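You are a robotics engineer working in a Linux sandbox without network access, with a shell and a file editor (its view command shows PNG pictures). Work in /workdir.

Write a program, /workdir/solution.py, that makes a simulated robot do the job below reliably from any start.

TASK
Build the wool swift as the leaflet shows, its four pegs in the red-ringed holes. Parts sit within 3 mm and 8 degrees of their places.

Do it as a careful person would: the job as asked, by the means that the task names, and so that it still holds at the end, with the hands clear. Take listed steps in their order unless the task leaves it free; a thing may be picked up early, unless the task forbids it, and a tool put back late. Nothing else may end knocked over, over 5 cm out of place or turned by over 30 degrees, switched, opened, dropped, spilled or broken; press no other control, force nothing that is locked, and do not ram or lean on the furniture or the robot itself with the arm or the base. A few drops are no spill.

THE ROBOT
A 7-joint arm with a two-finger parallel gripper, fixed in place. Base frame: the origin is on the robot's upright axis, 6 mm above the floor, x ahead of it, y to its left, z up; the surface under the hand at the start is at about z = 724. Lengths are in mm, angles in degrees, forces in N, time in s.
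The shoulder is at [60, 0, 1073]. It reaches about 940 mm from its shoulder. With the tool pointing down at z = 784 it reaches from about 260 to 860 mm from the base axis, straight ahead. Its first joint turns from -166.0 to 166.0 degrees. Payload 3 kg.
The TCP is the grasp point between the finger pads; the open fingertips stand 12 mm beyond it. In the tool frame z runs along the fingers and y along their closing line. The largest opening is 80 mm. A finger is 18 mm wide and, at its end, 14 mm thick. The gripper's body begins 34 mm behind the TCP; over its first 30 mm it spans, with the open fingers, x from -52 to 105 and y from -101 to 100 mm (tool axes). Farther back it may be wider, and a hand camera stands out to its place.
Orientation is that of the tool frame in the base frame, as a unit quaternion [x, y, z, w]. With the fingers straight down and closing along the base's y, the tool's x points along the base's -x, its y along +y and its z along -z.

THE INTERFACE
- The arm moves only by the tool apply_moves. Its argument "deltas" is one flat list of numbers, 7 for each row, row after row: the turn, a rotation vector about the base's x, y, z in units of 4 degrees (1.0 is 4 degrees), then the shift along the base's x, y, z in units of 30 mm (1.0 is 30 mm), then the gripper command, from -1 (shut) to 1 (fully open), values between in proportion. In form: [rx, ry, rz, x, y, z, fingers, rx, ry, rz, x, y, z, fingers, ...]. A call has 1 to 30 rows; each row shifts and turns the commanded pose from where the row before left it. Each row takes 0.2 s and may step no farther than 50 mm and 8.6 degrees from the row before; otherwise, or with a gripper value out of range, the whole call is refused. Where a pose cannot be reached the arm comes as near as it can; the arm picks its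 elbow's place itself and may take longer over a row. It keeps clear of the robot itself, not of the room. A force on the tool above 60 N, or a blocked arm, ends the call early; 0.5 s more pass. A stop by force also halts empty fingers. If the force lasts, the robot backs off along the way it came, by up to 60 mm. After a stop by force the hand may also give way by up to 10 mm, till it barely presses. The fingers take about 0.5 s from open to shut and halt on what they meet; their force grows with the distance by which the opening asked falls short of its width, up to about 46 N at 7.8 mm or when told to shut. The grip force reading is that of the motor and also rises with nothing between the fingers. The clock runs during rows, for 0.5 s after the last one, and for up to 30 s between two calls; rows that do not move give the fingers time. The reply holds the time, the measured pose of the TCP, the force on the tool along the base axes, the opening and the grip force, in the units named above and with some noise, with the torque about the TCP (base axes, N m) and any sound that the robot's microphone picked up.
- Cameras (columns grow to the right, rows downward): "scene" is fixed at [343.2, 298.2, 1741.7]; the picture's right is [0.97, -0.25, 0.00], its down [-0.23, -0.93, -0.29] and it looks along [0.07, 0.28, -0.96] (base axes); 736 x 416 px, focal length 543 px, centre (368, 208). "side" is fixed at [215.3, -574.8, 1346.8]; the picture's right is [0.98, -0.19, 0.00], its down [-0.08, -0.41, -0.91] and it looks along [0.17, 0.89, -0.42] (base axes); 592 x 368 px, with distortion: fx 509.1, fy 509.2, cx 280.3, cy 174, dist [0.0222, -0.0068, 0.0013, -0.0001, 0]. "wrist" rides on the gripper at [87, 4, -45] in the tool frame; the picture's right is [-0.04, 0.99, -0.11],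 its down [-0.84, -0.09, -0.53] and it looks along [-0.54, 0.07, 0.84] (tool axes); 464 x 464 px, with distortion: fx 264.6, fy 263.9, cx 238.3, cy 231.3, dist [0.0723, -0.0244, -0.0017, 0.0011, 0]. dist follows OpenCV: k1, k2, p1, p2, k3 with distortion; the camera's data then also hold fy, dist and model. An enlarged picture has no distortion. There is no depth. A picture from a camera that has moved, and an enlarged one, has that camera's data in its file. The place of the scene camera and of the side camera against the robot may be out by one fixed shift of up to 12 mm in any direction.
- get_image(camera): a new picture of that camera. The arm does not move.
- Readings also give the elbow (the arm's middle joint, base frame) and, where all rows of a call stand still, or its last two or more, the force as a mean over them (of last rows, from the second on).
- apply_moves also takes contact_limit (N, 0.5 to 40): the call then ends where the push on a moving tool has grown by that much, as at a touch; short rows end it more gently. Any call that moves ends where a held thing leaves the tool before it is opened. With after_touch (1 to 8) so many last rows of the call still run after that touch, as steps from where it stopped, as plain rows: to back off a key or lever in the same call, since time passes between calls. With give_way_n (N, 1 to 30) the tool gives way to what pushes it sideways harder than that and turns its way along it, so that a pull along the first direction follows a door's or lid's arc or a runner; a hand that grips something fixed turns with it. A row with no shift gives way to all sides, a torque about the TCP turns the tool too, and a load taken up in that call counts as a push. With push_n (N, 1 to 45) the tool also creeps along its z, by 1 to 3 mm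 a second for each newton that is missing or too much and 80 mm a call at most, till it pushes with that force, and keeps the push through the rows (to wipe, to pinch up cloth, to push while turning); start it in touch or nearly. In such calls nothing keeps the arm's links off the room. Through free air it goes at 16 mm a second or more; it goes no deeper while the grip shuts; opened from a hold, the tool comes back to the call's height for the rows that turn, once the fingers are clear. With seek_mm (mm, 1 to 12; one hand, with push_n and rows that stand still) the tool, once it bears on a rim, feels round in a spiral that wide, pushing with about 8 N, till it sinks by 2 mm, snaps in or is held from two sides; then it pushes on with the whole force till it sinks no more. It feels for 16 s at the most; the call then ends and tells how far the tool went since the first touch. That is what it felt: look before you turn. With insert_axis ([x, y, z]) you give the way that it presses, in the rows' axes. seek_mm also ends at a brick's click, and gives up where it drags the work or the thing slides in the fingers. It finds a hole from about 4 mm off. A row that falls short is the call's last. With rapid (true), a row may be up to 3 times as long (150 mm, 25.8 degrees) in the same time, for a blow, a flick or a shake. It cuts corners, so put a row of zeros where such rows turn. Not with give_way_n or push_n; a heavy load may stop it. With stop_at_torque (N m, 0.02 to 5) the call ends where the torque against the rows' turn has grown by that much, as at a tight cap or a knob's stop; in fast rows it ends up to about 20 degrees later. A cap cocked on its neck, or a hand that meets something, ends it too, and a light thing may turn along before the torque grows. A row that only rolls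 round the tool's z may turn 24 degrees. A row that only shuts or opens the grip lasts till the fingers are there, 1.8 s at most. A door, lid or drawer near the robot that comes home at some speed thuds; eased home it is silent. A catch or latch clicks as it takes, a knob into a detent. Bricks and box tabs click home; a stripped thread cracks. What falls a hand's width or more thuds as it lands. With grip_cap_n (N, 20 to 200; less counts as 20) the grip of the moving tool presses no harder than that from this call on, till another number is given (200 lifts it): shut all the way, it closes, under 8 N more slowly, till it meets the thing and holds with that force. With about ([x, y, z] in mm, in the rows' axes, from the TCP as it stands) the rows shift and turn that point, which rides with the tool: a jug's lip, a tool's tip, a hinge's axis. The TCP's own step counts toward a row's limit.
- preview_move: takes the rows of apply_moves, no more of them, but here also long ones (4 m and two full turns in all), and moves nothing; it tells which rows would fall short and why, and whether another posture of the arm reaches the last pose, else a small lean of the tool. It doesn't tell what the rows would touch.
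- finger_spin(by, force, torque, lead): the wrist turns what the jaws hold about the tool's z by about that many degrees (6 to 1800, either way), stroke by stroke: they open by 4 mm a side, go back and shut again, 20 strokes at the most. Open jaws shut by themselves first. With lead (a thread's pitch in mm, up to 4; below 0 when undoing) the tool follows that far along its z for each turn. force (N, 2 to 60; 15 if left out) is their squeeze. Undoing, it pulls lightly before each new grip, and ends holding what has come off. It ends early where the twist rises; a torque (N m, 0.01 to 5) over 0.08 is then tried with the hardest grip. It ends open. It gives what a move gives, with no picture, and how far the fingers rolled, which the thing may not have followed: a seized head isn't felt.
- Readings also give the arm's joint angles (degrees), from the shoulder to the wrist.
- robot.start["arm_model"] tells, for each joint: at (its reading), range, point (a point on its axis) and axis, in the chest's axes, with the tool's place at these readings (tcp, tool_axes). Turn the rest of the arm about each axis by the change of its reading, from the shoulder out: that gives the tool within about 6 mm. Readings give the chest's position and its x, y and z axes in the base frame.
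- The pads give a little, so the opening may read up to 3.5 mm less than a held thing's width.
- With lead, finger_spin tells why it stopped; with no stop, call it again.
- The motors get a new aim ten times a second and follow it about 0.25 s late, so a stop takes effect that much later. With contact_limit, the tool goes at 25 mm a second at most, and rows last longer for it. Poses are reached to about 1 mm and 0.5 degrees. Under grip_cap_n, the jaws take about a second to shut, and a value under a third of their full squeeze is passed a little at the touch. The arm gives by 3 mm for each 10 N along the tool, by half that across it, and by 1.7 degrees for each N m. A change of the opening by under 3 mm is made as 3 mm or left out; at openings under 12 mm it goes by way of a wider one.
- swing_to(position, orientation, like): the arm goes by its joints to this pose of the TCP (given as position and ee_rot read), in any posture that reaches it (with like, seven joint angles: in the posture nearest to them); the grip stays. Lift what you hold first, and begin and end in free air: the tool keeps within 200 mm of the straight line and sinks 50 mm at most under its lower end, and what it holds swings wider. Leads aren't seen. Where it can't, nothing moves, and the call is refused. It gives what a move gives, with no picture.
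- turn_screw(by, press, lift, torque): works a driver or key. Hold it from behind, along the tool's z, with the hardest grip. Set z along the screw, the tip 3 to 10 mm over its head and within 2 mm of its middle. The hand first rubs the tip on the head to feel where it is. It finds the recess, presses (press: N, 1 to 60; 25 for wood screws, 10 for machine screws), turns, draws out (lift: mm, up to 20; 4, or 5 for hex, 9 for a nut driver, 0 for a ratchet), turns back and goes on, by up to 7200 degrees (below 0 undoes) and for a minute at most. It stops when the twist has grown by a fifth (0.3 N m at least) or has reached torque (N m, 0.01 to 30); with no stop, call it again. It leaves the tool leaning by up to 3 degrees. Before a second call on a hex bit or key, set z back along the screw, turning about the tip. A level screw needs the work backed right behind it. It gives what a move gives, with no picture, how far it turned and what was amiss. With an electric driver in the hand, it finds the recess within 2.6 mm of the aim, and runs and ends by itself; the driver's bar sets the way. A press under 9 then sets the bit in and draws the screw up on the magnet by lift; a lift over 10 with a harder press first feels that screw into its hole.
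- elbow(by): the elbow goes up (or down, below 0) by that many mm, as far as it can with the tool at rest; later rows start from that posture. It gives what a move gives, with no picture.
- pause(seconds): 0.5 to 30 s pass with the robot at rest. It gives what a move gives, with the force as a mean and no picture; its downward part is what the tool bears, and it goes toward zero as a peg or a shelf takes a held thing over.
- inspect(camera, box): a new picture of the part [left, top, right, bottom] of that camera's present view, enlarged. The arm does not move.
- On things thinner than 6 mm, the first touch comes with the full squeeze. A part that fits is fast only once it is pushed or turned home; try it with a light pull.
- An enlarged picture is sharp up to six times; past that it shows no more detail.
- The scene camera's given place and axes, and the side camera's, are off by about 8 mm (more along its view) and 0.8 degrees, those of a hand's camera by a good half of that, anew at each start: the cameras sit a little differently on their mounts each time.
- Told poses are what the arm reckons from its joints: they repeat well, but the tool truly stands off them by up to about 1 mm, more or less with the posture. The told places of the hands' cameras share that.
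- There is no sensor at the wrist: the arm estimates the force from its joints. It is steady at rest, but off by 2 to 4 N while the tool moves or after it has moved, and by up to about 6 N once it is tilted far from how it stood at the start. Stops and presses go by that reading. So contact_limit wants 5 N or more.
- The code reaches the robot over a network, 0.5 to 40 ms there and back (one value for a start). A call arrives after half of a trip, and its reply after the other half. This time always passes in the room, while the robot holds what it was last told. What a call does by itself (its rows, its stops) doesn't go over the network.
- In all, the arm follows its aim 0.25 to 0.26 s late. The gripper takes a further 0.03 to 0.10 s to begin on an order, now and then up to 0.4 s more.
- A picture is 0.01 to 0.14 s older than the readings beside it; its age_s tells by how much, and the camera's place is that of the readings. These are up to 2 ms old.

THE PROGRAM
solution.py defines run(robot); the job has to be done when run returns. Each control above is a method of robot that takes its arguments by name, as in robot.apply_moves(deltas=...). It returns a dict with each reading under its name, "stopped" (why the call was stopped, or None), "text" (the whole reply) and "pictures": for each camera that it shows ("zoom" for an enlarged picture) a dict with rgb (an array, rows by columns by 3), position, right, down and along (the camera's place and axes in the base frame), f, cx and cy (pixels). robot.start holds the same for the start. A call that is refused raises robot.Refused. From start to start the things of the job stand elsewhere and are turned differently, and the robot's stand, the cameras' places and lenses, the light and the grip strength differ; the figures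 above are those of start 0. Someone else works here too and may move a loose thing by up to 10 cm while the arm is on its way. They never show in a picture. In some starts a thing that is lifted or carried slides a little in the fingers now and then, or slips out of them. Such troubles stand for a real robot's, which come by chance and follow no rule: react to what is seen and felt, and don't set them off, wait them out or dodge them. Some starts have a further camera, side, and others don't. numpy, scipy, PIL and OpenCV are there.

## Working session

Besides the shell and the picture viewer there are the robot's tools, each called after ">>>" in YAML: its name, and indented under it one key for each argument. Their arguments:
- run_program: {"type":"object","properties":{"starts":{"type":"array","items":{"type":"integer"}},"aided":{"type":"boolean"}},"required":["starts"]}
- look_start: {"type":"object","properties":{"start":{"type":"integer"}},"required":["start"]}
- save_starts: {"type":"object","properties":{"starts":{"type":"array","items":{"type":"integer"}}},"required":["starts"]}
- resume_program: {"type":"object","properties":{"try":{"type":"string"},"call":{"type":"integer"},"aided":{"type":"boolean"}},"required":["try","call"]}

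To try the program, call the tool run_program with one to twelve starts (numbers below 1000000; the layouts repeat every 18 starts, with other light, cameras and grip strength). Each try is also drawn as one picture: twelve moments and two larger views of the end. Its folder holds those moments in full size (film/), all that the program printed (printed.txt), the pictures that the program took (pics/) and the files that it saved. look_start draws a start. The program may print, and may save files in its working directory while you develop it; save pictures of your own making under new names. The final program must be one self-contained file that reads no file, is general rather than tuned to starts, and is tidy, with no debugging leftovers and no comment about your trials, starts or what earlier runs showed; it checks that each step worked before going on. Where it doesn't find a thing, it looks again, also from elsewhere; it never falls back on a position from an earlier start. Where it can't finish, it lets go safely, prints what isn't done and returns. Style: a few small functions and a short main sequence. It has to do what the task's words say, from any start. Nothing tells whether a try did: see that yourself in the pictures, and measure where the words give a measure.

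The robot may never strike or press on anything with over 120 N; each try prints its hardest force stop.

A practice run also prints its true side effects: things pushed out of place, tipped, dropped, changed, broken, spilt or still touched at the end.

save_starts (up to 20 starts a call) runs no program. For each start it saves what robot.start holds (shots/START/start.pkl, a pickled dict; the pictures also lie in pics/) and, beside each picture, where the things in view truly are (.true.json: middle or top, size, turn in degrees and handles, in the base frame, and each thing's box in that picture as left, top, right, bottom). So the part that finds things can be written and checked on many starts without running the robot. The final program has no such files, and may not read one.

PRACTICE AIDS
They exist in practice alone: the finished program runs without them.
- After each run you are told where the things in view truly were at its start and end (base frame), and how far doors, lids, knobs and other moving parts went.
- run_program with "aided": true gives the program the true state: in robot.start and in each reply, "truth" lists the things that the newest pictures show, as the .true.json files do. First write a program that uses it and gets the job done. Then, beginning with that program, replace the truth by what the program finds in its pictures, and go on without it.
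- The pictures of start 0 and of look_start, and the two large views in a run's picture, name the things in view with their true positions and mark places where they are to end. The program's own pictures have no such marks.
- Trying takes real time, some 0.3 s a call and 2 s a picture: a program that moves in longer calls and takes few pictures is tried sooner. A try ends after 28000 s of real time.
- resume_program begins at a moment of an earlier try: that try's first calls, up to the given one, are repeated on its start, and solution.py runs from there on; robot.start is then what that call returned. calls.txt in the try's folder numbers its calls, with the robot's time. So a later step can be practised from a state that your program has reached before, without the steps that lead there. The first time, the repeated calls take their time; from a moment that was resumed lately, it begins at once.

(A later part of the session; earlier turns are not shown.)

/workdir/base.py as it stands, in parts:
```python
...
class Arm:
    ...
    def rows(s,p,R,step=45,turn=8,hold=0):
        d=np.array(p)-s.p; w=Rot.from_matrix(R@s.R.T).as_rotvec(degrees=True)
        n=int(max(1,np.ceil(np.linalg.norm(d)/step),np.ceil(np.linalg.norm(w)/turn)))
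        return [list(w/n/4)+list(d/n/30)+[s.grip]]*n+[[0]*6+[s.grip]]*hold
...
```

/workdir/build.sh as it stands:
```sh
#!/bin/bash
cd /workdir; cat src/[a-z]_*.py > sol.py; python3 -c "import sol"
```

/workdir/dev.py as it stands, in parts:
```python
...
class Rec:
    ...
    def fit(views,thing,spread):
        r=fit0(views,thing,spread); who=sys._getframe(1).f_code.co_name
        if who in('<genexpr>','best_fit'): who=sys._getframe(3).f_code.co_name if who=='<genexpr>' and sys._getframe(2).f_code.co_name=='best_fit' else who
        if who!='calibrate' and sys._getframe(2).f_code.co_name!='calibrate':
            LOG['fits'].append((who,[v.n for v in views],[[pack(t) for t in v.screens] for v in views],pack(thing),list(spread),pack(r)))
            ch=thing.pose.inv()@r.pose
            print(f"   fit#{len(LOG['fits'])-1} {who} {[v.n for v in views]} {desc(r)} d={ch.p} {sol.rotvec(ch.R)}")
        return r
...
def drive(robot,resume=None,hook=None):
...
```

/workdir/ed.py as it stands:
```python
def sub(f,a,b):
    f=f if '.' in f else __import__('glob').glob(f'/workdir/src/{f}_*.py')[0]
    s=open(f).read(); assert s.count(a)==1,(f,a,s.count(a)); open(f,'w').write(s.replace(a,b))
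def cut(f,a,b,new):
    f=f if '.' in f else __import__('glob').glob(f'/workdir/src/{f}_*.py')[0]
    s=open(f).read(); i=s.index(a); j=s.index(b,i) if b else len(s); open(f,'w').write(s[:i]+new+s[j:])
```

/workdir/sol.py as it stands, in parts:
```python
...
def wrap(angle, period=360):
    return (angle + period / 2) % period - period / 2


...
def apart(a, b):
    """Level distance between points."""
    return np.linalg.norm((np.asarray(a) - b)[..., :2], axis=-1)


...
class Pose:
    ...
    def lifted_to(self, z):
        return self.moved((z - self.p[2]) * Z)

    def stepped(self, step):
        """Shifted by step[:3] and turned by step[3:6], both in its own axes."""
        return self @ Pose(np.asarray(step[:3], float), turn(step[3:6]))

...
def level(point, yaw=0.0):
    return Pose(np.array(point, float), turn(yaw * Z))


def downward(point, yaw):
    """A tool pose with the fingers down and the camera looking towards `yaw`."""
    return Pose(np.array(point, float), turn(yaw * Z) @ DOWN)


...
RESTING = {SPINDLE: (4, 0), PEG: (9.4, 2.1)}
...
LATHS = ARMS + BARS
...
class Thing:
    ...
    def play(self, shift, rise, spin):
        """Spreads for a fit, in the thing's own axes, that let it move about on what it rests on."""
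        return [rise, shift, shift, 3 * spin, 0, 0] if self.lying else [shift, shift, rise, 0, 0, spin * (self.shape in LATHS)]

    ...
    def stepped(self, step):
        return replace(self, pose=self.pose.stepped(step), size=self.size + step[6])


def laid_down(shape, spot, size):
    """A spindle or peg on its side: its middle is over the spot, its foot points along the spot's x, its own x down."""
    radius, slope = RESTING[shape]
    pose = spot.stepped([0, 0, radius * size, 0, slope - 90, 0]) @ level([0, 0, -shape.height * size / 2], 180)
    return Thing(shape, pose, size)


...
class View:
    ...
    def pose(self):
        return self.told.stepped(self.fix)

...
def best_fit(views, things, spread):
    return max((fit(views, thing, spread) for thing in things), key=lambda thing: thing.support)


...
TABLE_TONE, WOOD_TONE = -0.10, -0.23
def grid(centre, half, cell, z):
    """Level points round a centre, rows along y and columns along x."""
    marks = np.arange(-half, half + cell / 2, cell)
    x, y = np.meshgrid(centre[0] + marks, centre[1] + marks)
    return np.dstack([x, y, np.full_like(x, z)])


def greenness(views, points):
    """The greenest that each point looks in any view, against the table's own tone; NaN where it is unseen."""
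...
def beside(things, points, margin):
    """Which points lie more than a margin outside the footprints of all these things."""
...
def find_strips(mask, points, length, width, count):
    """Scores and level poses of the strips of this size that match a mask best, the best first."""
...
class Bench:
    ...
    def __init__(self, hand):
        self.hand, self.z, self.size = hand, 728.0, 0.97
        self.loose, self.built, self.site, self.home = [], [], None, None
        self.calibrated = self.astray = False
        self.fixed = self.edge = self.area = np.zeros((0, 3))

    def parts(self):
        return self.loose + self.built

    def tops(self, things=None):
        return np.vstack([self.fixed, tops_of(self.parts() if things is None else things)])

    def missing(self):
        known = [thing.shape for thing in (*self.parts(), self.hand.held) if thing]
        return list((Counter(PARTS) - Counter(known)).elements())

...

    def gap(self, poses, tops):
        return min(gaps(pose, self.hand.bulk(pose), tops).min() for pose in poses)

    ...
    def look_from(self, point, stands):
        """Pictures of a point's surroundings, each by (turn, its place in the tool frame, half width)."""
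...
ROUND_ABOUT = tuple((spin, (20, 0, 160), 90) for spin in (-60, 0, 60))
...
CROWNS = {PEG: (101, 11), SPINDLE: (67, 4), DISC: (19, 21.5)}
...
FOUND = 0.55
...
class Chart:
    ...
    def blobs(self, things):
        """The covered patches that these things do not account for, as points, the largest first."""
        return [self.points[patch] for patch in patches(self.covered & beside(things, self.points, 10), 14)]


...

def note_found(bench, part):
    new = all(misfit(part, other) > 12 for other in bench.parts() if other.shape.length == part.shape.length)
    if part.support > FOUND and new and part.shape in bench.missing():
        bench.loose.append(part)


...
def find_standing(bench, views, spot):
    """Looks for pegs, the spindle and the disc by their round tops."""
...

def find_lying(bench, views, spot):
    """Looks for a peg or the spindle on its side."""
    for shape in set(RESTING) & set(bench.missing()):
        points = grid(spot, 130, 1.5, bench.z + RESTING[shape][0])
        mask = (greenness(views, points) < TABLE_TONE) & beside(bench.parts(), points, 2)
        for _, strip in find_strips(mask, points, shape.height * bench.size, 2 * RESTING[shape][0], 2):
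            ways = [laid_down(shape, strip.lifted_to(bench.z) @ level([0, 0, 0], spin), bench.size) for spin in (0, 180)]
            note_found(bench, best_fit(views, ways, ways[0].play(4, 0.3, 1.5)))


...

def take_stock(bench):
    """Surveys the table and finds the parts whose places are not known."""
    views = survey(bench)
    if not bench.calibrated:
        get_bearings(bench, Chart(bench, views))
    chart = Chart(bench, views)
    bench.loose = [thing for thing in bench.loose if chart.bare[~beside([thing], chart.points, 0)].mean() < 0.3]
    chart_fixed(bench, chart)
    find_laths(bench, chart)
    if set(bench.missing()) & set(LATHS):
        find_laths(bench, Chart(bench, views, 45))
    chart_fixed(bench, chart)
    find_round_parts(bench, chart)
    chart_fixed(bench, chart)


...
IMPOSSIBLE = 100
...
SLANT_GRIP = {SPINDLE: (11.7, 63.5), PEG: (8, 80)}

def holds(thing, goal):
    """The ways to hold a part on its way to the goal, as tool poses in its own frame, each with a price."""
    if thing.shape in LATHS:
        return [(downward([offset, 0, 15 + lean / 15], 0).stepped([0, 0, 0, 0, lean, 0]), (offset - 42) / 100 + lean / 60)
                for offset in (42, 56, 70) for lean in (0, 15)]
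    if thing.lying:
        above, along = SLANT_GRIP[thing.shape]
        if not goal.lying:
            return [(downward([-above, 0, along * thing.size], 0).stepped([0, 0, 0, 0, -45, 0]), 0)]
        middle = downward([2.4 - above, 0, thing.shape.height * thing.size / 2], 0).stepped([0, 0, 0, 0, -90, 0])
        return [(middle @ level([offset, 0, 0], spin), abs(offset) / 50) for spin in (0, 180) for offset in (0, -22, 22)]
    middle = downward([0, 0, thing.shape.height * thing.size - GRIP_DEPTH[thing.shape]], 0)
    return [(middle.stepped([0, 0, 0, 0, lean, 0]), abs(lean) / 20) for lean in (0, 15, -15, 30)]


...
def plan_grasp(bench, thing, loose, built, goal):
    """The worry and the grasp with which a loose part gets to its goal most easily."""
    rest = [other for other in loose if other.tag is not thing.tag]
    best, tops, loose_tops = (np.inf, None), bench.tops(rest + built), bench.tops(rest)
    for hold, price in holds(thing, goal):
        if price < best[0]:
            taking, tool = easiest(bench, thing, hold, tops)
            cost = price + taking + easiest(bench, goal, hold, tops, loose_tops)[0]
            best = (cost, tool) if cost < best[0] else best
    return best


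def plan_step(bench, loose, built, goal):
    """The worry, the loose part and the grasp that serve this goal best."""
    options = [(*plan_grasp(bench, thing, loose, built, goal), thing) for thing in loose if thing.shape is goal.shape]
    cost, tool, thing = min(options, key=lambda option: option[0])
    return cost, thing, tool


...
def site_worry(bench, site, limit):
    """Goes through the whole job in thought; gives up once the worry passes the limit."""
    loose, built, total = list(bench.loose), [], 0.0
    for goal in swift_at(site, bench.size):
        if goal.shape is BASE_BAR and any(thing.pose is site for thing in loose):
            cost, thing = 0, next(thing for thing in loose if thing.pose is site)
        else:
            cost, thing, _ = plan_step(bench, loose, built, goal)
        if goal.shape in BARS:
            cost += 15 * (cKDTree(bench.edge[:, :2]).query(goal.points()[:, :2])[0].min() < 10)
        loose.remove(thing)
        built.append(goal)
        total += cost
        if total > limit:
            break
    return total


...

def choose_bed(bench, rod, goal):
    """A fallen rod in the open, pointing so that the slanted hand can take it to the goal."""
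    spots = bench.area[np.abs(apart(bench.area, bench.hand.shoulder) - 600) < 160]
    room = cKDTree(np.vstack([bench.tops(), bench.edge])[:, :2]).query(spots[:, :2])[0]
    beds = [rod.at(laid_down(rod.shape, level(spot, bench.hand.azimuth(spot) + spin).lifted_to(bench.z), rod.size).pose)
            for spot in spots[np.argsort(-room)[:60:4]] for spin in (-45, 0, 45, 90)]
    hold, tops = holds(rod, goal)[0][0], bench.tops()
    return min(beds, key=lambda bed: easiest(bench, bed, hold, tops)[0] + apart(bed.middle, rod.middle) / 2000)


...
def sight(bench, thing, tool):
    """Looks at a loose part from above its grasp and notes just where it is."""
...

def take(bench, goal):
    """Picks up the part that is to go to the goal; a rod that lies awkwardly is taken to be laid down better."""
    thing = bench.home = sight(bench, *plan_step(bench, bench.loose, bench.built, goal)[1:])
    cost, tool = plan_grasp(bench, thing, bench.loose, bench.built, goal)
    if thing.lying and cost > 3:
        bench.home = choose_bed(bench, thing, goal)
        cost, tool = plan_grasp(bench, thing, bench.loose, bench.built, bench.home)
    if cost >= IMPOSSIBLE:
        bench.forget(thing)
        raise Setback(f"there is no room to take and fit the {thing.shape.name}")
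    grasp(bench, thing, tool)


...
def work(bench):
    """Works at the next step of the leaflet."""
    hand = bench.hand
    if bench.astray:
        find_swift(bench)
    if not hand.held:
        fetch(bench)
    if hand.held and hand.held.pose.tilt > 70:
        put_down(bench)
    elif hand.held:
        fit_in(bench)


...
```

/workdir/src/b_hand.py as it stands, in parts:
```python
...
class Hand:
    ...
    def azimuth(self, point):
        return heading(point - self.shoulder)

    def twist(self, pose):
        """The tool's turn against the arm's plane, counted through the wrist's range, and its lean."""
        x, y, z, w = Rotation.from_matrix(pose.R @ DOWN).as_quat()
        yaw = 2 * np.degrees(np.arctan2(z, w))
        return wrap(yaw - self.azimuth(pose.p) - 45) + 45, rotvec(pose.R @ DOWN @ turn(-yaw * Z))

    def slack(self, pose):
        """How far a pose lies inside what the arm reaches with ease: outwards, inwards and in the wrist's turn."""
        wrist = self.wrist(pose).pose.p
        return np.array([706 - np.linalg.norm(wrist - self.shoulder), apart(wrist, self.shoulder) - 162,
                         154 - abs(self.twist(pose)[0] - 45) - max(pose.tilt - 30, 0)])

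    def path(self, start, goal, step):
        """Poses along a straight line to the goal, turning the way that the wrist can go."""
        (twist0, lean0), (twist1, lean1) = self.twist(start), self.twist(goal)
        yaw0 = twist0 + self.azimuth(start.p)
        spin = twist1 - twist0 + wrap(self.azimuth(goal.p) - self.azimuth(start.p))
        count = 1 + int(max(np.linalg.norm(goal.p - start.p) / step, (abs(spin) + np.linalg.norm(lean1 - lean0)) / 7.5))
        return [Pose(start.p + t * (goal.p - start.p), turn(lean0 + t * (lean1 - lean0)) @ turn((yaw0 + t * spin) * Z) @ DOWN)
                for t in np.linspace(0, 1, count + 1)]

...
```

```bash
cd /workdir && python3 - <<'E'
from ed import *
sub('b',"154 - abs(self.twist(pose)[0] - 45) - max(pose.tilt - 30, 0)])","95 - abs(self.twist(pose)[0] - 45) / 2 - max(pose.tilt - 25, 0)])")
cut('b',"        yaw0 = twist0 + self.azimuth(start.p)","        count = 1 +","""        yaw0, wound = twist0 + self.azimuth(start.p), wrap(twist0 + self.joints[6]) - self.joints[6]
        spin = twist1 - wound + wrap(self.azimuth(goal.p) - self.azimuth(start.p))
        spin = wrap(spin) if abs(wrap(twist1 - twist0)) < 18 else spin
""")
sub('d',"self.calibrated = self.astray = False","self.calibrated = self.astray = self.shifting = False")
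sub('d',"    def gap(self, poses, tops):","""    def overhangs(self, thing):
        return cKDTree(self.edge[:, :2]).query(thing.points()[:, :2])[0].min() < 10

    def gap(self, poses, tops):""")
sub('e',"15 * (cKDTree(bench.edge[:, :2]).query(goal.points()[:, :2])[0].min() < 10)","15 * bench.overhangs(goal)")
cut('e','def holds',"    middle = downward([0, 0, thing.shape.height * thing.size - GRIP",'''def shifting_holds(thing):
    """The ways to hold a lath or a fallen rod that is only to be laid down elsewhere, each with a price."""
    found = []
    for share, lean, spin in product(np.linspace(-0.33, 0.33, 7), (0, -25, -45), (0, 180) if thing.lying else (0,)):
        if thing.lying:
            above = SLANT_GRIP[thing.shape][0] - 2.4 * (lean == 0)
            hold = downward([-above, 0, (0.5 + share) * thing.shape.height * thing.size], 0).stepped([0, 0, 0, 0, -90, 0])
        else:
            hold = downward([share * thing.shape.length, 0, 17], 0)
        found.append(((hold @ level([0, 0, 0], spin)).stepped([0, 0, 0, 0, lean, 0]), 2 * abs(share) - lean / 60))
    return found


def holds(thing):
    """The ways to hold a part for fitting it, as tool poses in its own frame, each with a price."""
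    if thing.shape in LATHS:
        return [(downward([offset, 0, 15 + lean / 15], 0).stepped([0, 0, 0, 0, lean, 0]), (offset - 42) / 100 + lean / 60)
                for offset in (42, 56, 70) for lean in (0, 15)]
    if thing.lying:
        above, along = SLANT_GRIP[thing.shape]
        return [(downward([-above, 0, along * thing.size], 0).stepped([0, 0, 0, 0, -45, 0]), 0)]
''')
sub('e',"in holds(thing, goal):","in shifting_holds(thing) if goal.tag is thing.tag else holds(thing):")
cut('e','def choose_bed',None,'''def beds_for(bench, thing):
    """Places to which a part may be shifted: a lath close by, a fallen rod into the open."""
    if not thing.lying:
        return [level(thing.pose([along, across, 0]), thing.pose.yaw).lifted_to(bench.z)
                for along in range(-120, 121, 60) for across in range(-90, 91, 30)]
    spots = bench.area[np.abs(apart(bench.area, bench.hand.shoulder) - 600) < 160]
    room = cKDTree(np.vstack([bench.tops(), bench.edge])[:, :2]).query(spots[:, :2])[0]
    return [laid_down(thing.shape, level(spot, bench.hand.azimuth(spot) + spin).lifted_to(bench.z), thing.size).pose
            for spot in spots[np.argsort(-room)[:60:10]] for spin in (-60, 60, 120)]


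def plan_shift(bench, thing, goal):
    """For a part that cannot be fitted from where it lies: the worry, a better place and the grasp to get it there."""
    options = [(np.inf, thing, None)]
    for bed in map(thing.at, beds_for(bench, thing)):
        if not bench.overhangs(bed):
            cost, tool = plan_grasp(bench, thing, bench.loose, bench.built, bed)
            options.append((cost + plan_grasp(bench, bed, bench.loose, bench.built, goal)[0], bed, tool))
    return min(options, key=lambda option: option[0])
''')
cut('f','def take','    if cost >= IMPOSSIBLE','''def take(bench, goal):
    """Picks up the part that is to go to the goal, or, if it lies awkwardly, to a better place first."""
    thing = bench.home = sight(bench, *plan_step(bench, bench.loose, bench.built, goal)[1:])
    cost, tool = plan_grasp(bench, thing, bench.loose, bench.built, goal)
    bench.shifting = cost >= IMPOSSIBLE and (thing.lying or thing.shape in LATHS)
    if bench.shifting:
        cost, bench.home, tool = plan_shift(bench, thing, goal)
''')
sub('g',"if hand.held and hand.held.pose.tilt > 70:","if hand.held and bench.shifting:")
cut('d','def find_lying','def take_stock','''def lying_rods(bench, views, spot):
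    """What may be a missing peg or spindle on its side."""
    for shape in set(RESTING) & set(bench.missing()):
        points = grid(spot, 130, 1.5, bench.z + RESTING[shape][0])
        mask = (greenness(views, points) < TABLE_TONE) & beside(bench.parts(), points, 2)
        for score, strip in find_strips(mask, points, shape.height * bench.size, 2 * RESTING[shape][0], 2):
            ways = [laid_down(shape, strip.lifted_to(bench.z) @ level([0, 0, 0], spin), bench.size) for spin in (0, 180)]
            rod = best_fit(views, ways, ways[0].play(4, 0.3, 1.5))
            yield replace(rod, support=(rod.support + score) / 2)


def find_round_parts(bench, chart):
    """Looks from three sides where a part was last held and at each patch that is left, till all round parts are found."""
    spots, looks = [(blob.min(0) + blob.max(0)) / 2 for blob in chart.blobs(bench.parts()) if len(blob) < 2000][:8], []
    for spot in [bench.hand.last_held] * (len(bench.built) > 1) + spots:
        if set(bench.missing()) & set(CROWNS):
            looks.append((bench.look_from(level(spot).lifted_to(bench.z + 48).p, ROUND_ABOUT), spot))
            find_standing(bench, *looks[-1])
    for rod in sorted((rod for look in looks for rod in lying_rods(bench, *look)), key=lambda rod: -rod.support)[:3]:
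        if rod.support > FOUND and rod.shape in bench.missing():
            views = bench.look_from(rod.middle, [(spin, (20, 0, 90), 70) for spin in (-50, 50)])
            note_found(bench, fit(views, rod, rod.play(3, 0.3, 1)), 0.7)


''')
sub('d',"def note_found(bench, part):","def note_found(bench, part, least=FOUND):")
sub('d',"part.support > FOUND and new","part.support > least and new")
E
./build.sh; cat >> dev.py <<'E'

def dropper(chance,seed=0):
    """dev only: lets a carried part fall at a random moment; chance maps part name to probability"""
    def hook(rec,b):
        rng=np.random.default_rng(seed+int(rec.start['pictures']['wrist']['rgb'].sum())); h=b.hand; send0=h.send; st=dict(tag=None,left=None,done=set())
        def send(rows,**o):
            if h.held and h.held.tag is not st['tag']:
                st['tag']=h.held.tag; k=len(b.built)
                st['left']=rng.uniform(20,600) if k not in st['done'] and rng.random()<chance.get(h.held.shape.name,0) else None
            if h.held and st['left'] is not None:
                cum=np.cumsum([np.linalg.norm(r[3:])*30 for r in rows])
                if cum[-1]>st['left']:
                    i=int(np.searchsorted(cum,st['left'])); st['left']=None; st['done'].add(len(b.built)); w=(h.width+9)/40-1
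                    rr=[np.r_[r,-1] for r in rows[:i]]+[np.r_[r,w] for r in (list(rows[i:i+2])+[np.zeros(6)]*2)[:3]]
                    if len(rr)>30: rec.apply_moves(deltas=[float(x) for r in rr[:5] for x in r]); rr=rr[5:]
                    a=rec.apply_moves(deltas=[float(x) for r in rr for x in r]); print('DROP',h.held.shape.name,a['position'])
                    return send0([np.zeros(6)]*2)
                st['left']-=cum[-1]
            return send0(rows,**o)
        h.send=send
    return hook
E
cat > solution.py <<'E'
import sys; sys.path.insert(0,'/workdir')
from dev import *
def run(robot):
    sol.TRIES_PER_STEP=5
    drive(robot,hook=dropper({'spindle':0.6,'peg':0.6}))
E
```

```text
(no output)
```

>>> run_program:
  starts: [17,13,19,20,24,26,27,28,29,30,33,34]

```text
start 17: the program ran to its end; ended at 662 s after 432 calls; force stops 0; side effects: none; picture: runs/021_start17/film.png
truly, at the start (base frame, mm): 
truly, at the end (base frame, mm): swift base bar middle [504.0, 309.0, 746.0], turned 107.0 degrees; swift cross bar middle [504.0, 309.0, 746.0], turned 17.0 degrees; steel spindle middle [504.0, 308.0, 775.0], turned 5.0 degrees; swift spacer disc middle [505.0, 308.0, 767.0], turned 163.0 degrees; swift arm middle [505.0, 308.0, 787.0], turned 105.0 degrees; swift arm middle [505.0, 308.0, 787.0], turned -164.0 degrees; swift peg middle [318.0, 419.0, 745.0], turned 40.0 degrees; swift peg middle [466.0, 450.0, 837.0], turned -36.0 degrees; swift peg middle [749.0, 263.0, 745.0], turned 26.0 degrees; swift peg middle [545.0, 165.0, 837.0], turned -32.0 degrees
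built 8 misfit 0.6 | 82:arm did not get to [624.  78. 751.] (stopped in row 7: force | 244:peg slipped | 245:arm did not get to [ 434.  489. 1066.] (None) | 324:peg slipped | 325:arm did not get to [ 641.  116. 1066.] (None) | 423:peg slipped | 425:arm did not get to [ 356.  290. 1066.] (None) | 428:arm did not get to [ 558.  151. 1206.] (None) | 430:arm did not get to [ 496.  217. 1077.] (None)

start 13: the program ran to its end; ended at 559 s after 398 calls; force stops 0; side effects: none; picture: runs/021_start13/film.png
truly, at the start (base frame, mm): 
truly, at the end (base frame, mm): swift base bar middle [379.0, 400.0, 741.0], turned 180.0 degrees; swift cross bar middle [379.0, 400.0, 741.0], turned -90.0 degrees; steel spindle middle [378.0, 400.0, 770.0], turned -21.0 degrees; swift spacer disc middle [379.0, 400.0, 762.0], turned 101.0 degrees; swift arm middle [378.0, 399.0, 783.0], turned 1.0 degrees; swift arm middle [378.0, 399.0, 783.0], turned -90.0 degrees; swift peg middle [377.0, 547.0, 833.0], turned -19.0 degrees; swift peg middle [230.0, 397.0, 833.0], turned -78.0 degrees; swift peg middle [379.0, 251.0, 833.0], turned -21.0 degrees; swift peg middle [525.0, 401.0, 833.0], turned -79.0 degrees
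built 10 misfit 0.9 | 268:peg slipped | 269:arm did not get to [ 297.  419. 1061.] (None)

start 19: the program ran to its end; ended at 503 s after 315 calls; force stops 0; side effects: none; picture: runs/021_start19/film.png
truly, at the start (base frame, mm): 
truly, at the end (base frame, mm): 
built 2 misfit 1.5 | 112:spindle slipped | 156:not found: spindle | 200:not found: spindle | 244:not found: spindle | 311:not found: spindle

start 20: the program ran to its end; ended at 808 s after 532 calls; force stops 0; side effects: none; picture: runs/021_start20/film.png
truly, at the start (base frame, mm): 
truly, at the end (base frame, mm): swift base bar middle [433.0, 507.0, 737.0], turned -86.0 degrees; swift cross bar middle [433.0, 507.0, 737.0], turned 4.0 degrees; steel spindle middle [433.0, 507.0, 762.0], turned -14.0 degrees; swift spacer disc middle [433.0, 508.0, 756.0], turned -100.0 degrees; swift arm middle [433.0, 508.0, 774.0], turned 94.0 degrees; swift arm middle [433.0, 508.0, 774.0], turned -176.0 degrees; swift peg middle [572.0, 445.0, 736.0], turned 179.0 degrees; swift peg middle [442.0, 377.0, 818.0], turned -103.0 degrees; swift peg middle [424.0, 640.0, 818.0], turned -7.0 degrees; swift peg middle [396.0, 291.0, 736.0], turned -115.0 degrees
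built 8 misfit 0.8 | 127:arm did not get to [484. 295. 750.] (stopped in row 10: forc | 283:peg slipped | 284:arm did not get to [ 444.  377. 1058.] (None) | 367:peg slipped | 368:arm did not get to [ 509.  408. 1058.] (None) | 412:there is no room to take and fit peg | 460:there is no room to take and fit peg | 528:there is no room to take and fit peg

start 24: the program ran to its end; ended at 383 s after 239 calls; force stops 0; side effects: none; picture: runs/021_start24/film.png
truly, at the start (base frame, mm): 
truly, at the end (base frame, mm): 
built 2 misfit 0.4 | 78:arm did not get to [429. 260. 752.] (stopped in row 7: force | 129:spindle slipped | 130:arm did not get to [ 508.  364. 1067.] (None) | 233:spindle did not go in

start 26: the program ran to its end; ended at 496 s after 328 calls; force stops 0; side effects: none; picture: runs/021_start26/film.png
truly, at the start (base frame, mm): 
truly, at the end (base frame, mm): 
built 2 misfit 0.8 | 130:spindle slipped | 131:arm did not get to [ 340.  503. 1063.] (None) | 194:not found: spindle | 249:not found: spindle | 324:not found: spindle

start 27: the program ran to its end; ended at 473 s after 297 calls; force stops 0; side effects: none; picture: runs/021_start27/film.png
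truly, at the start (base frame, mm): 
truly, at the end (base frame, mm): 
built 2 misfit 0.4 | 131:spindle slipped | 132:arm did not get to [ 546.  -30. 1065.] (None) | 176:not found: spindle | 229:not found: spindle | 293:not found: spindle

start 28: the program ran to its end; ended at 144 s after 91 calls; force stops 0; side effects: none; picture: runs/021_start28/film.png
truly, at the start (base frame, mm): 
truly, at the end (base frame, mm): 
built 0 misfit 0 | 77:base bar cannot be made out in fingers | 78:base bar cannot be made out in fingers | 79:base bar cannot be made out in fingers | 80:base bar cannot be made out in fingers

start 29: the program ran to its end; ended at 481 s after 309 calls; force stops 0; side effects: none; picture: runs/021_start29/film.png
truly, at the start (base frame, mm): 
truly, at the end (base frame, mm): 
built 2 misfit 0.4 | 141:spindle slipped | 142:arm did not get to [ 568.  263. 1057.] (None) | 190:not found: spindle | 236:not found: spindle | 305:not found: spindle

start 30: the program ran to its end; ended at 160 s after 96 calls; force stops 0; side effects: none; picture: runs/021_start30/film.png
truly, at the start (base frame, mm): 
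truly, at the end (base frame, mm): 
built 1 misfit 0 | 82:cross bar cannot be made out in fingers | 83:cross bar cannot be made out in fingers | 84:cross bar cannot be made out in fingers | 85:cross bar cannot be made out in fingers

start 33: the program ran to its end; ended at 567 s after 368 calls; force stops 0; side effects: none; picture: runs/021_start33/film.png
truly, at the start (base frame, mm): 
truly, at the end (base frame, mm): swift base bar middle [259.0, 580.0, 734.0], turned 70.0 degrees; swift cross bar middle [259.0, 580.0, 734.0], turned 160.0 degrees; steel spindle middle [259.0, 579.0, 761.0], turned 2.0 degrees; swift spacer disc middle [259.0, 580.0, 754.0], turned 13.0 degrees; swift arm middle [259.0, 580.0, 772.0], turned 70.0 degrees; swift arm middle [259.0, 580.0, 772.0], turned -20.0 degrees; swift peg middle [408.0, 696.0, 734.0], turned 4.0 degrees; swift peg middle [603.0, 287.0, 781.0], turned -40.0 degrees; swift peg middle [588.0, 380.0, 781.0], turned -40.0 degrees; swift peg middle [638.0, 328.0, 781.0], turned -40.0 degrees
built 6 misfit 1.2 | 234:peg slipped | 235:arm did not get to [ 392.  678. 1055.] (None) | 274:there is no room to take and fit peg | 315:there is no room to take and fit peg | 363:there is no room to take and fit peg

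start 34: the program ran to its end; ended at 890 s after 582 calls; force stops 0; side effects: none; picture: runs/021_start34/film.png
truly, at the start (base frame, mm): 
truly, at the end (base frame, mm): swift base bar middle [481.0, 440.0, 748.0], turned 50.0 degrees; swift cross bar middle [481.0, 440.0, 748.0], turned -40.0 degrees; steel spindle middle [481.0, 440.0, 776.0], turned -32.0 degrees; swift spacer disc middle [481.0, 441.0, 768.0], turned 87.0 degrees; swift arm middle [481.0, 440.0, 788.0], turned -130.0 degrees; swift arm middle [481.0, 440.0, 788.0], turned -40.0 degrees; swift peg middle [591.0, 348.0, 836.0], turned -104.0 degrees; swift peg middle [573.0, 550.0, 836.0], turned -28.0 degrees; swift peg middle [388.0, 331.0, 836.0], turned 62.0 degrees; swift peg middle [371.0, 531.0, 836.0], turned 49.0 degrees
built 10 misfit 0.9 | 205:upper arm slipped | 260:peg slipped | 261:arm did not get to [ 666.  452. 1068.] (None) | 388:peg slipped | 389:arm did not get to [ 355.  558. 1068.] (None) | 489:peg slipped | 490:arm did not get to [ 656.  479. 1068.] (None)
```

```bash
cd /workdir && ls && cat build.sh && cat solution.py && cat dev.py && wc -l src/*.py
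```

```text
__pycache__
base.py
build.sh
dbg.py
dev.py
ed.py
lg.sh
mont.py
pics
runs
sh.py
shots
sm.sh
sol.py
solution.py
src
src_v1
src_v2
start0
stub.py
t1.py
t10.py
t11.py
t12.py
t13.py
t14.py
t2.py
t3.py
t4.py
t5.py
t6.py
t7.py
t8.py
t9.py
vf.py
#!/bin/bash
cd /workdir; cat src/[a-z]_*.py > sol.py; python3 -c "import sol"
import sys; sys.path.insert(0,'/workdir')
from dev import *
def run(robot):
    sol.TRIES_PER_STEP=5
    drive(robot,hook=dropper({'spindle':0.6,'peg':0.6}))
"""dev wrapper: records all calls and replies; draws fits"""
import sys,pickle,os,time,traceback,numpy as np
sys.path.insert(0,'/workdir')
import sol
from dbg import *
np.set_printoptions(precision=2,suppress=True,linewidth=200)
KNOWN={'time_s','position','ee_rot','force','ft_torque','width','gripper_force','joint angles','elbow','chest position','chest axes',"joints allow a turn about the tool's z of",'truth','mean force'}
KEEP=[]
class Rec:
    def __init__(s,robot):
        s.r=robot; s.start=robot.start; s.Refused=robot.Refused; s.n=0; s.truth=robot.start.get('truth'); s.cmd=np.array(robot.start['position'])
    def __getattr__(s,name):
        def call(**k):
            a=getattr(s.r,name)(**k); s.n+=1
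            if a.get('truth'): s.truth=a['truth']
            if name=='apply_moves':
                s.cmd=s.cmd+np.reshape(k['deltas'],(-1,7))[:,3:6].sum(0)*30
                if a['stopped']: s.cmd=np.array(a['position'])
            if name not in('inspect','get_image'):
                o={x:y for x,y in k.items() if x!='deltas'}; a_st=(a['stopped'] or '')[:70]
                print(f"      [{s.n}] t={a.get('time_s')} {name[:5]} {o or ''} n={len(k.get('deltas',[]))//7} p={a.get('position')} e={np.round(a['position']-s.cmd,1)} F={a.get('force')} w={a.get('width')} j={np.round(a.get('joint angles',[])).astype(int).tolist()}",('STOP '+a_st) if a_st else '', [l[:200] for l in a['text'].split('\n') if l.split(':')[0] not in KNOWN and not (a_st and l.startswith(a_st))] or '')
            return a
        return call
def desc(t): return f"{t.shape.name} p={t.pose.p} yaw={t.pose.yaw:.1f} tilt={t.pose.tilt:.1f} sup={t.support:.2f}"
def slim(v):
    return dict(rgb=v.rgb,position=v.told.p,right=v.told.R[:,0],down=v.told.R[:,1],along=v.told.R[:,2],f=v.f,cx=v.centre[0]+.5,cy=v.centre[1]+.5,fix=v.fix.copy(),screens=[pack(t) for t in v.screens],n=v.n)
def pack(t):
    KEEP.append(t.tag)
    return (t.shape.name if t.shape in sol.PARTS else t.shape.solids,t.pose.p,t.pose.R,t.size,t.sunk,t.support,id(t.tag))
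def unpack(d):
    sh=next(s for s in sol.PARTS if s.name==d[0]) if isinstance(d[0],str) else sol.Shape('gripper',d[0])
    return sol.Thing(sh,sol.Pose(d[1],d[2]),*d[3:6],TAGS.setdefault(d[6],object()) if len(d)>6 else object())
def fat(d,fix=None):
    v=sol.View(d,d['fix'] if fix is None else fix,[unpack(t) for t in d['screens']]); v.n=d['n']; return v
def state(b):
    d=dict(b.__dict__); h=d.pop('hand'); d['loose']=[pack(t) for t in b.loose]; d['built']=[pack(t) for t in b.built]; d['home']=b.home and pack(b.home); d['site']=b.site and (b.site.p,b.site.R)
    d['_hand']=(h.fix.copy(),h.opening,h.held and pack(h.held)); return d
def restore(b,d):
    d=dict(d); fix,op,held=d.pop('_hand'); b.__dict__.update(d); b.loose=[unpack(t) for t in d['loose']]; b.built=[unpack(t) for t in d['built']]
    b.home=d.get('home') and unpack(d['home']); b.site=d.get('site') and sol.Pose(*d['site'])
    b.hand.fix[:]=fix; b.hand.opening=op; b.hand.held=held and unpack(held)
TAGS={}; MIS=[]
LOG=dict(views={},fits=[],states=[])
def instrument(rec):
    look0=sol.Hand.look
    def look(self,*a,**k):
        v=look0(self,*a,**k); v.n=rec.n; LOG['views'][v.n]=slim(v); return v
    sol.Hand.look=look
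    fit0=sol.fit
    def fit(views,thing,spread):
        r=fit0(views,thing,spread); who=sys._getframe(1).f_code.co_name
        if who in('<genexpr>','best_fit'): who=sys._getframe(3).f_code.co_name if who=='<genexpr>' and sys._getframe(2).f_code.co_name=='best_fit' else who
        if who!='calibrate' and sys._getframe(2).f_code.co_name!='calibrate':
            LOG['fits'].append((who,[v.n for v in views],[[pack(t) for t in v.screens] for v in views],pack(thing),list(spread),pack(r)))
            ch=thing.pose.inv()@r.pose
            print(f"   fit#{len(LOG['fits'])-1} {who} {[v.n for v in views]} {desc(r)} d={ch.p} {sol.rotvec(ch.R)}")
        return r
    sol.fit=fit
    co0=sol.calibrate
    def calibrate(views,thing):
        r=co0(views,thing); print('   CAL',desc(r),'size',round(r.size,4),'fix',views[0].fix); return r
    sol.calibrate=calibrate
    mf0=sol.misfit
    def misfit(a,b):
        r=mf0(a,b)
        if sys._getframe(1).f_code.co_name in('check_part','review'): print('      misfit',round(r,2)); MIS.append(round(float(r),1))
        return r
    sol.misfit=misfit
def save(): pickle.dump(LOG,open('log.pkl','wb'))

def overview(b):
    """dev only: ends with a picture that shows the swift, so that true places are told"""
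    h=b.hand
    try:
        c=b.built[0].pose.p if b.built else np.array([400,400,b.z])
        b.look_from(c,[(0,(-150,0,420),500)]); b.hand.robot.get_image(camera='wrist')
    except Exception as e: print('overview failed',e)
def drive(robot,resume=None,hook=None):
    import builtins,io
    out=sys.stdout; sys.stdout=open('log.txt','w'); SUM=[]
    rec=Rec(robot); instrument(rec)
    if resume:
        import glob
        L=pickle.load(open(glob.glob(f'/workdir/runs/{resume[0]}/log.pkl')[0],'rb')); rec.n=resume[1]
        rec.start={**L['start'],**{k:v for k,v in robot.start.items() if k!='pictures'}}
    LOG['start']={k:v for k,v in rec.start.items() if k!='truth'} if not resume else L['start']
    if resume:
        now=rec.start; rec.start=L['start']; hand=sol.Hand(rec); hand.note(now); hand.aim=hand.pose
    else: hand=sol.Hand(rec)
    b=sol.Bench(hand)
    if resume: restore(b,dict(L['states'])[resume[1]])
    cs=sol.choose_site
    def choose_site(bench):
        LOG['states'].append((rec.n,state(b))); t0=time.time(); r=cs(bench); print('SITE',r.p,r.yaw,sol.site_worry(bench,r,np.inf),time.time()-t0)
        plan_picture(sol,b,sol.swift_at(r,b.size)).save('plan.png'); return r
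    sol.choose_site=choose_site
    w0=sol.work
    def work(bench):
        print(f'== call {rec.n}: step {len(b.built)} {sol.PARTS[len(b.built)].name}'); LOG['states'].append((rec.n,state(b)))
        try: w0(bench)
        except (sol.Setback,robot.Refused) as e: SUM.append(f'{rec.n}:'+str(e).replace('the ','').replace(' out of fingers','')[:60]); raise
    sol.work=work
    sol.Hand=lambda r:hand; sol.Bench=lambda h:b
    if hook: hook(rec,b)
    try: sol.run(rec)
    except Exception: traceback.print_exc(file=sys.stdout); SUM.append(traceback.format_exc()[-500:])
    LOG['states'].append((rec.n,state(b))); n=rec.n; overview(b); save(); print('END built',len(b.built),'cpu',time.process_time())
    sys.stdout.close(); sys.stdout=out; print('built',len(b.built),'misfit',max(MIS,default=0),'|',' | '.join(SUM))

def dropper(chance,seed=0):
    """dev only: lets a carried part fall at a random moment; chance maps part name to probability"""
    def hook(rec,b):
        rng=np.random.default_rng(seed+int(rec.start['pictures']['wrist']['rgb'].sum())); h=b.hand; send0=h.send; st=dict(tag=None,left=None,done=set())
        def send(rows,**o):
            if h.held and h.held.tag is not st['tag']:
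                st['tag']=h.held.tag; k=len(b.built)
                st['left']=rng.uniform(20,600) if k not in st['done'] and rng.random()<chance.get(h.held.shape.name,0) else None
            if h.held and st['left'] is not None:
                cum=np.cumsum([np.linalg.norm(r[3:])*30 for r in rows])
                if cum[-1]>st['left']:
                    i=int(np.searchsorted(cum,st['left'])); st['left']=None; st['done'].add(len(b.built)); w=(h.width+9)/40-1
                    rr=[np.r_[r,-1] for r in rows[:i]]+[np.r_[r,w] for r in (list(rows[i:i+2])+[np.zeros(6)]*2)[:3]]
                    if len(rr)>30: rec.apply_moves(deltas=[float(x) for r in rr[:5] for x in r]); rr=rr[5:]
                    a=rec.apply_moves(deltas=[float(x) for r in rr for x in r]); print('DROP',h.held.shape.name,a['position'])
                    return send0([np.zeros(6)]*2)
                st['left']-=cum[-1]
            return send0(rows,**o)
        h.send=send
    return hook
  424 src/a_vision.py
  144 src/b_hand.py
   95 src/c_find.py
  295 src/d_bench.py
  149 src/e_plan.py
  201 src/f_work.py
   74 src/g_run.py
 1382 total
```

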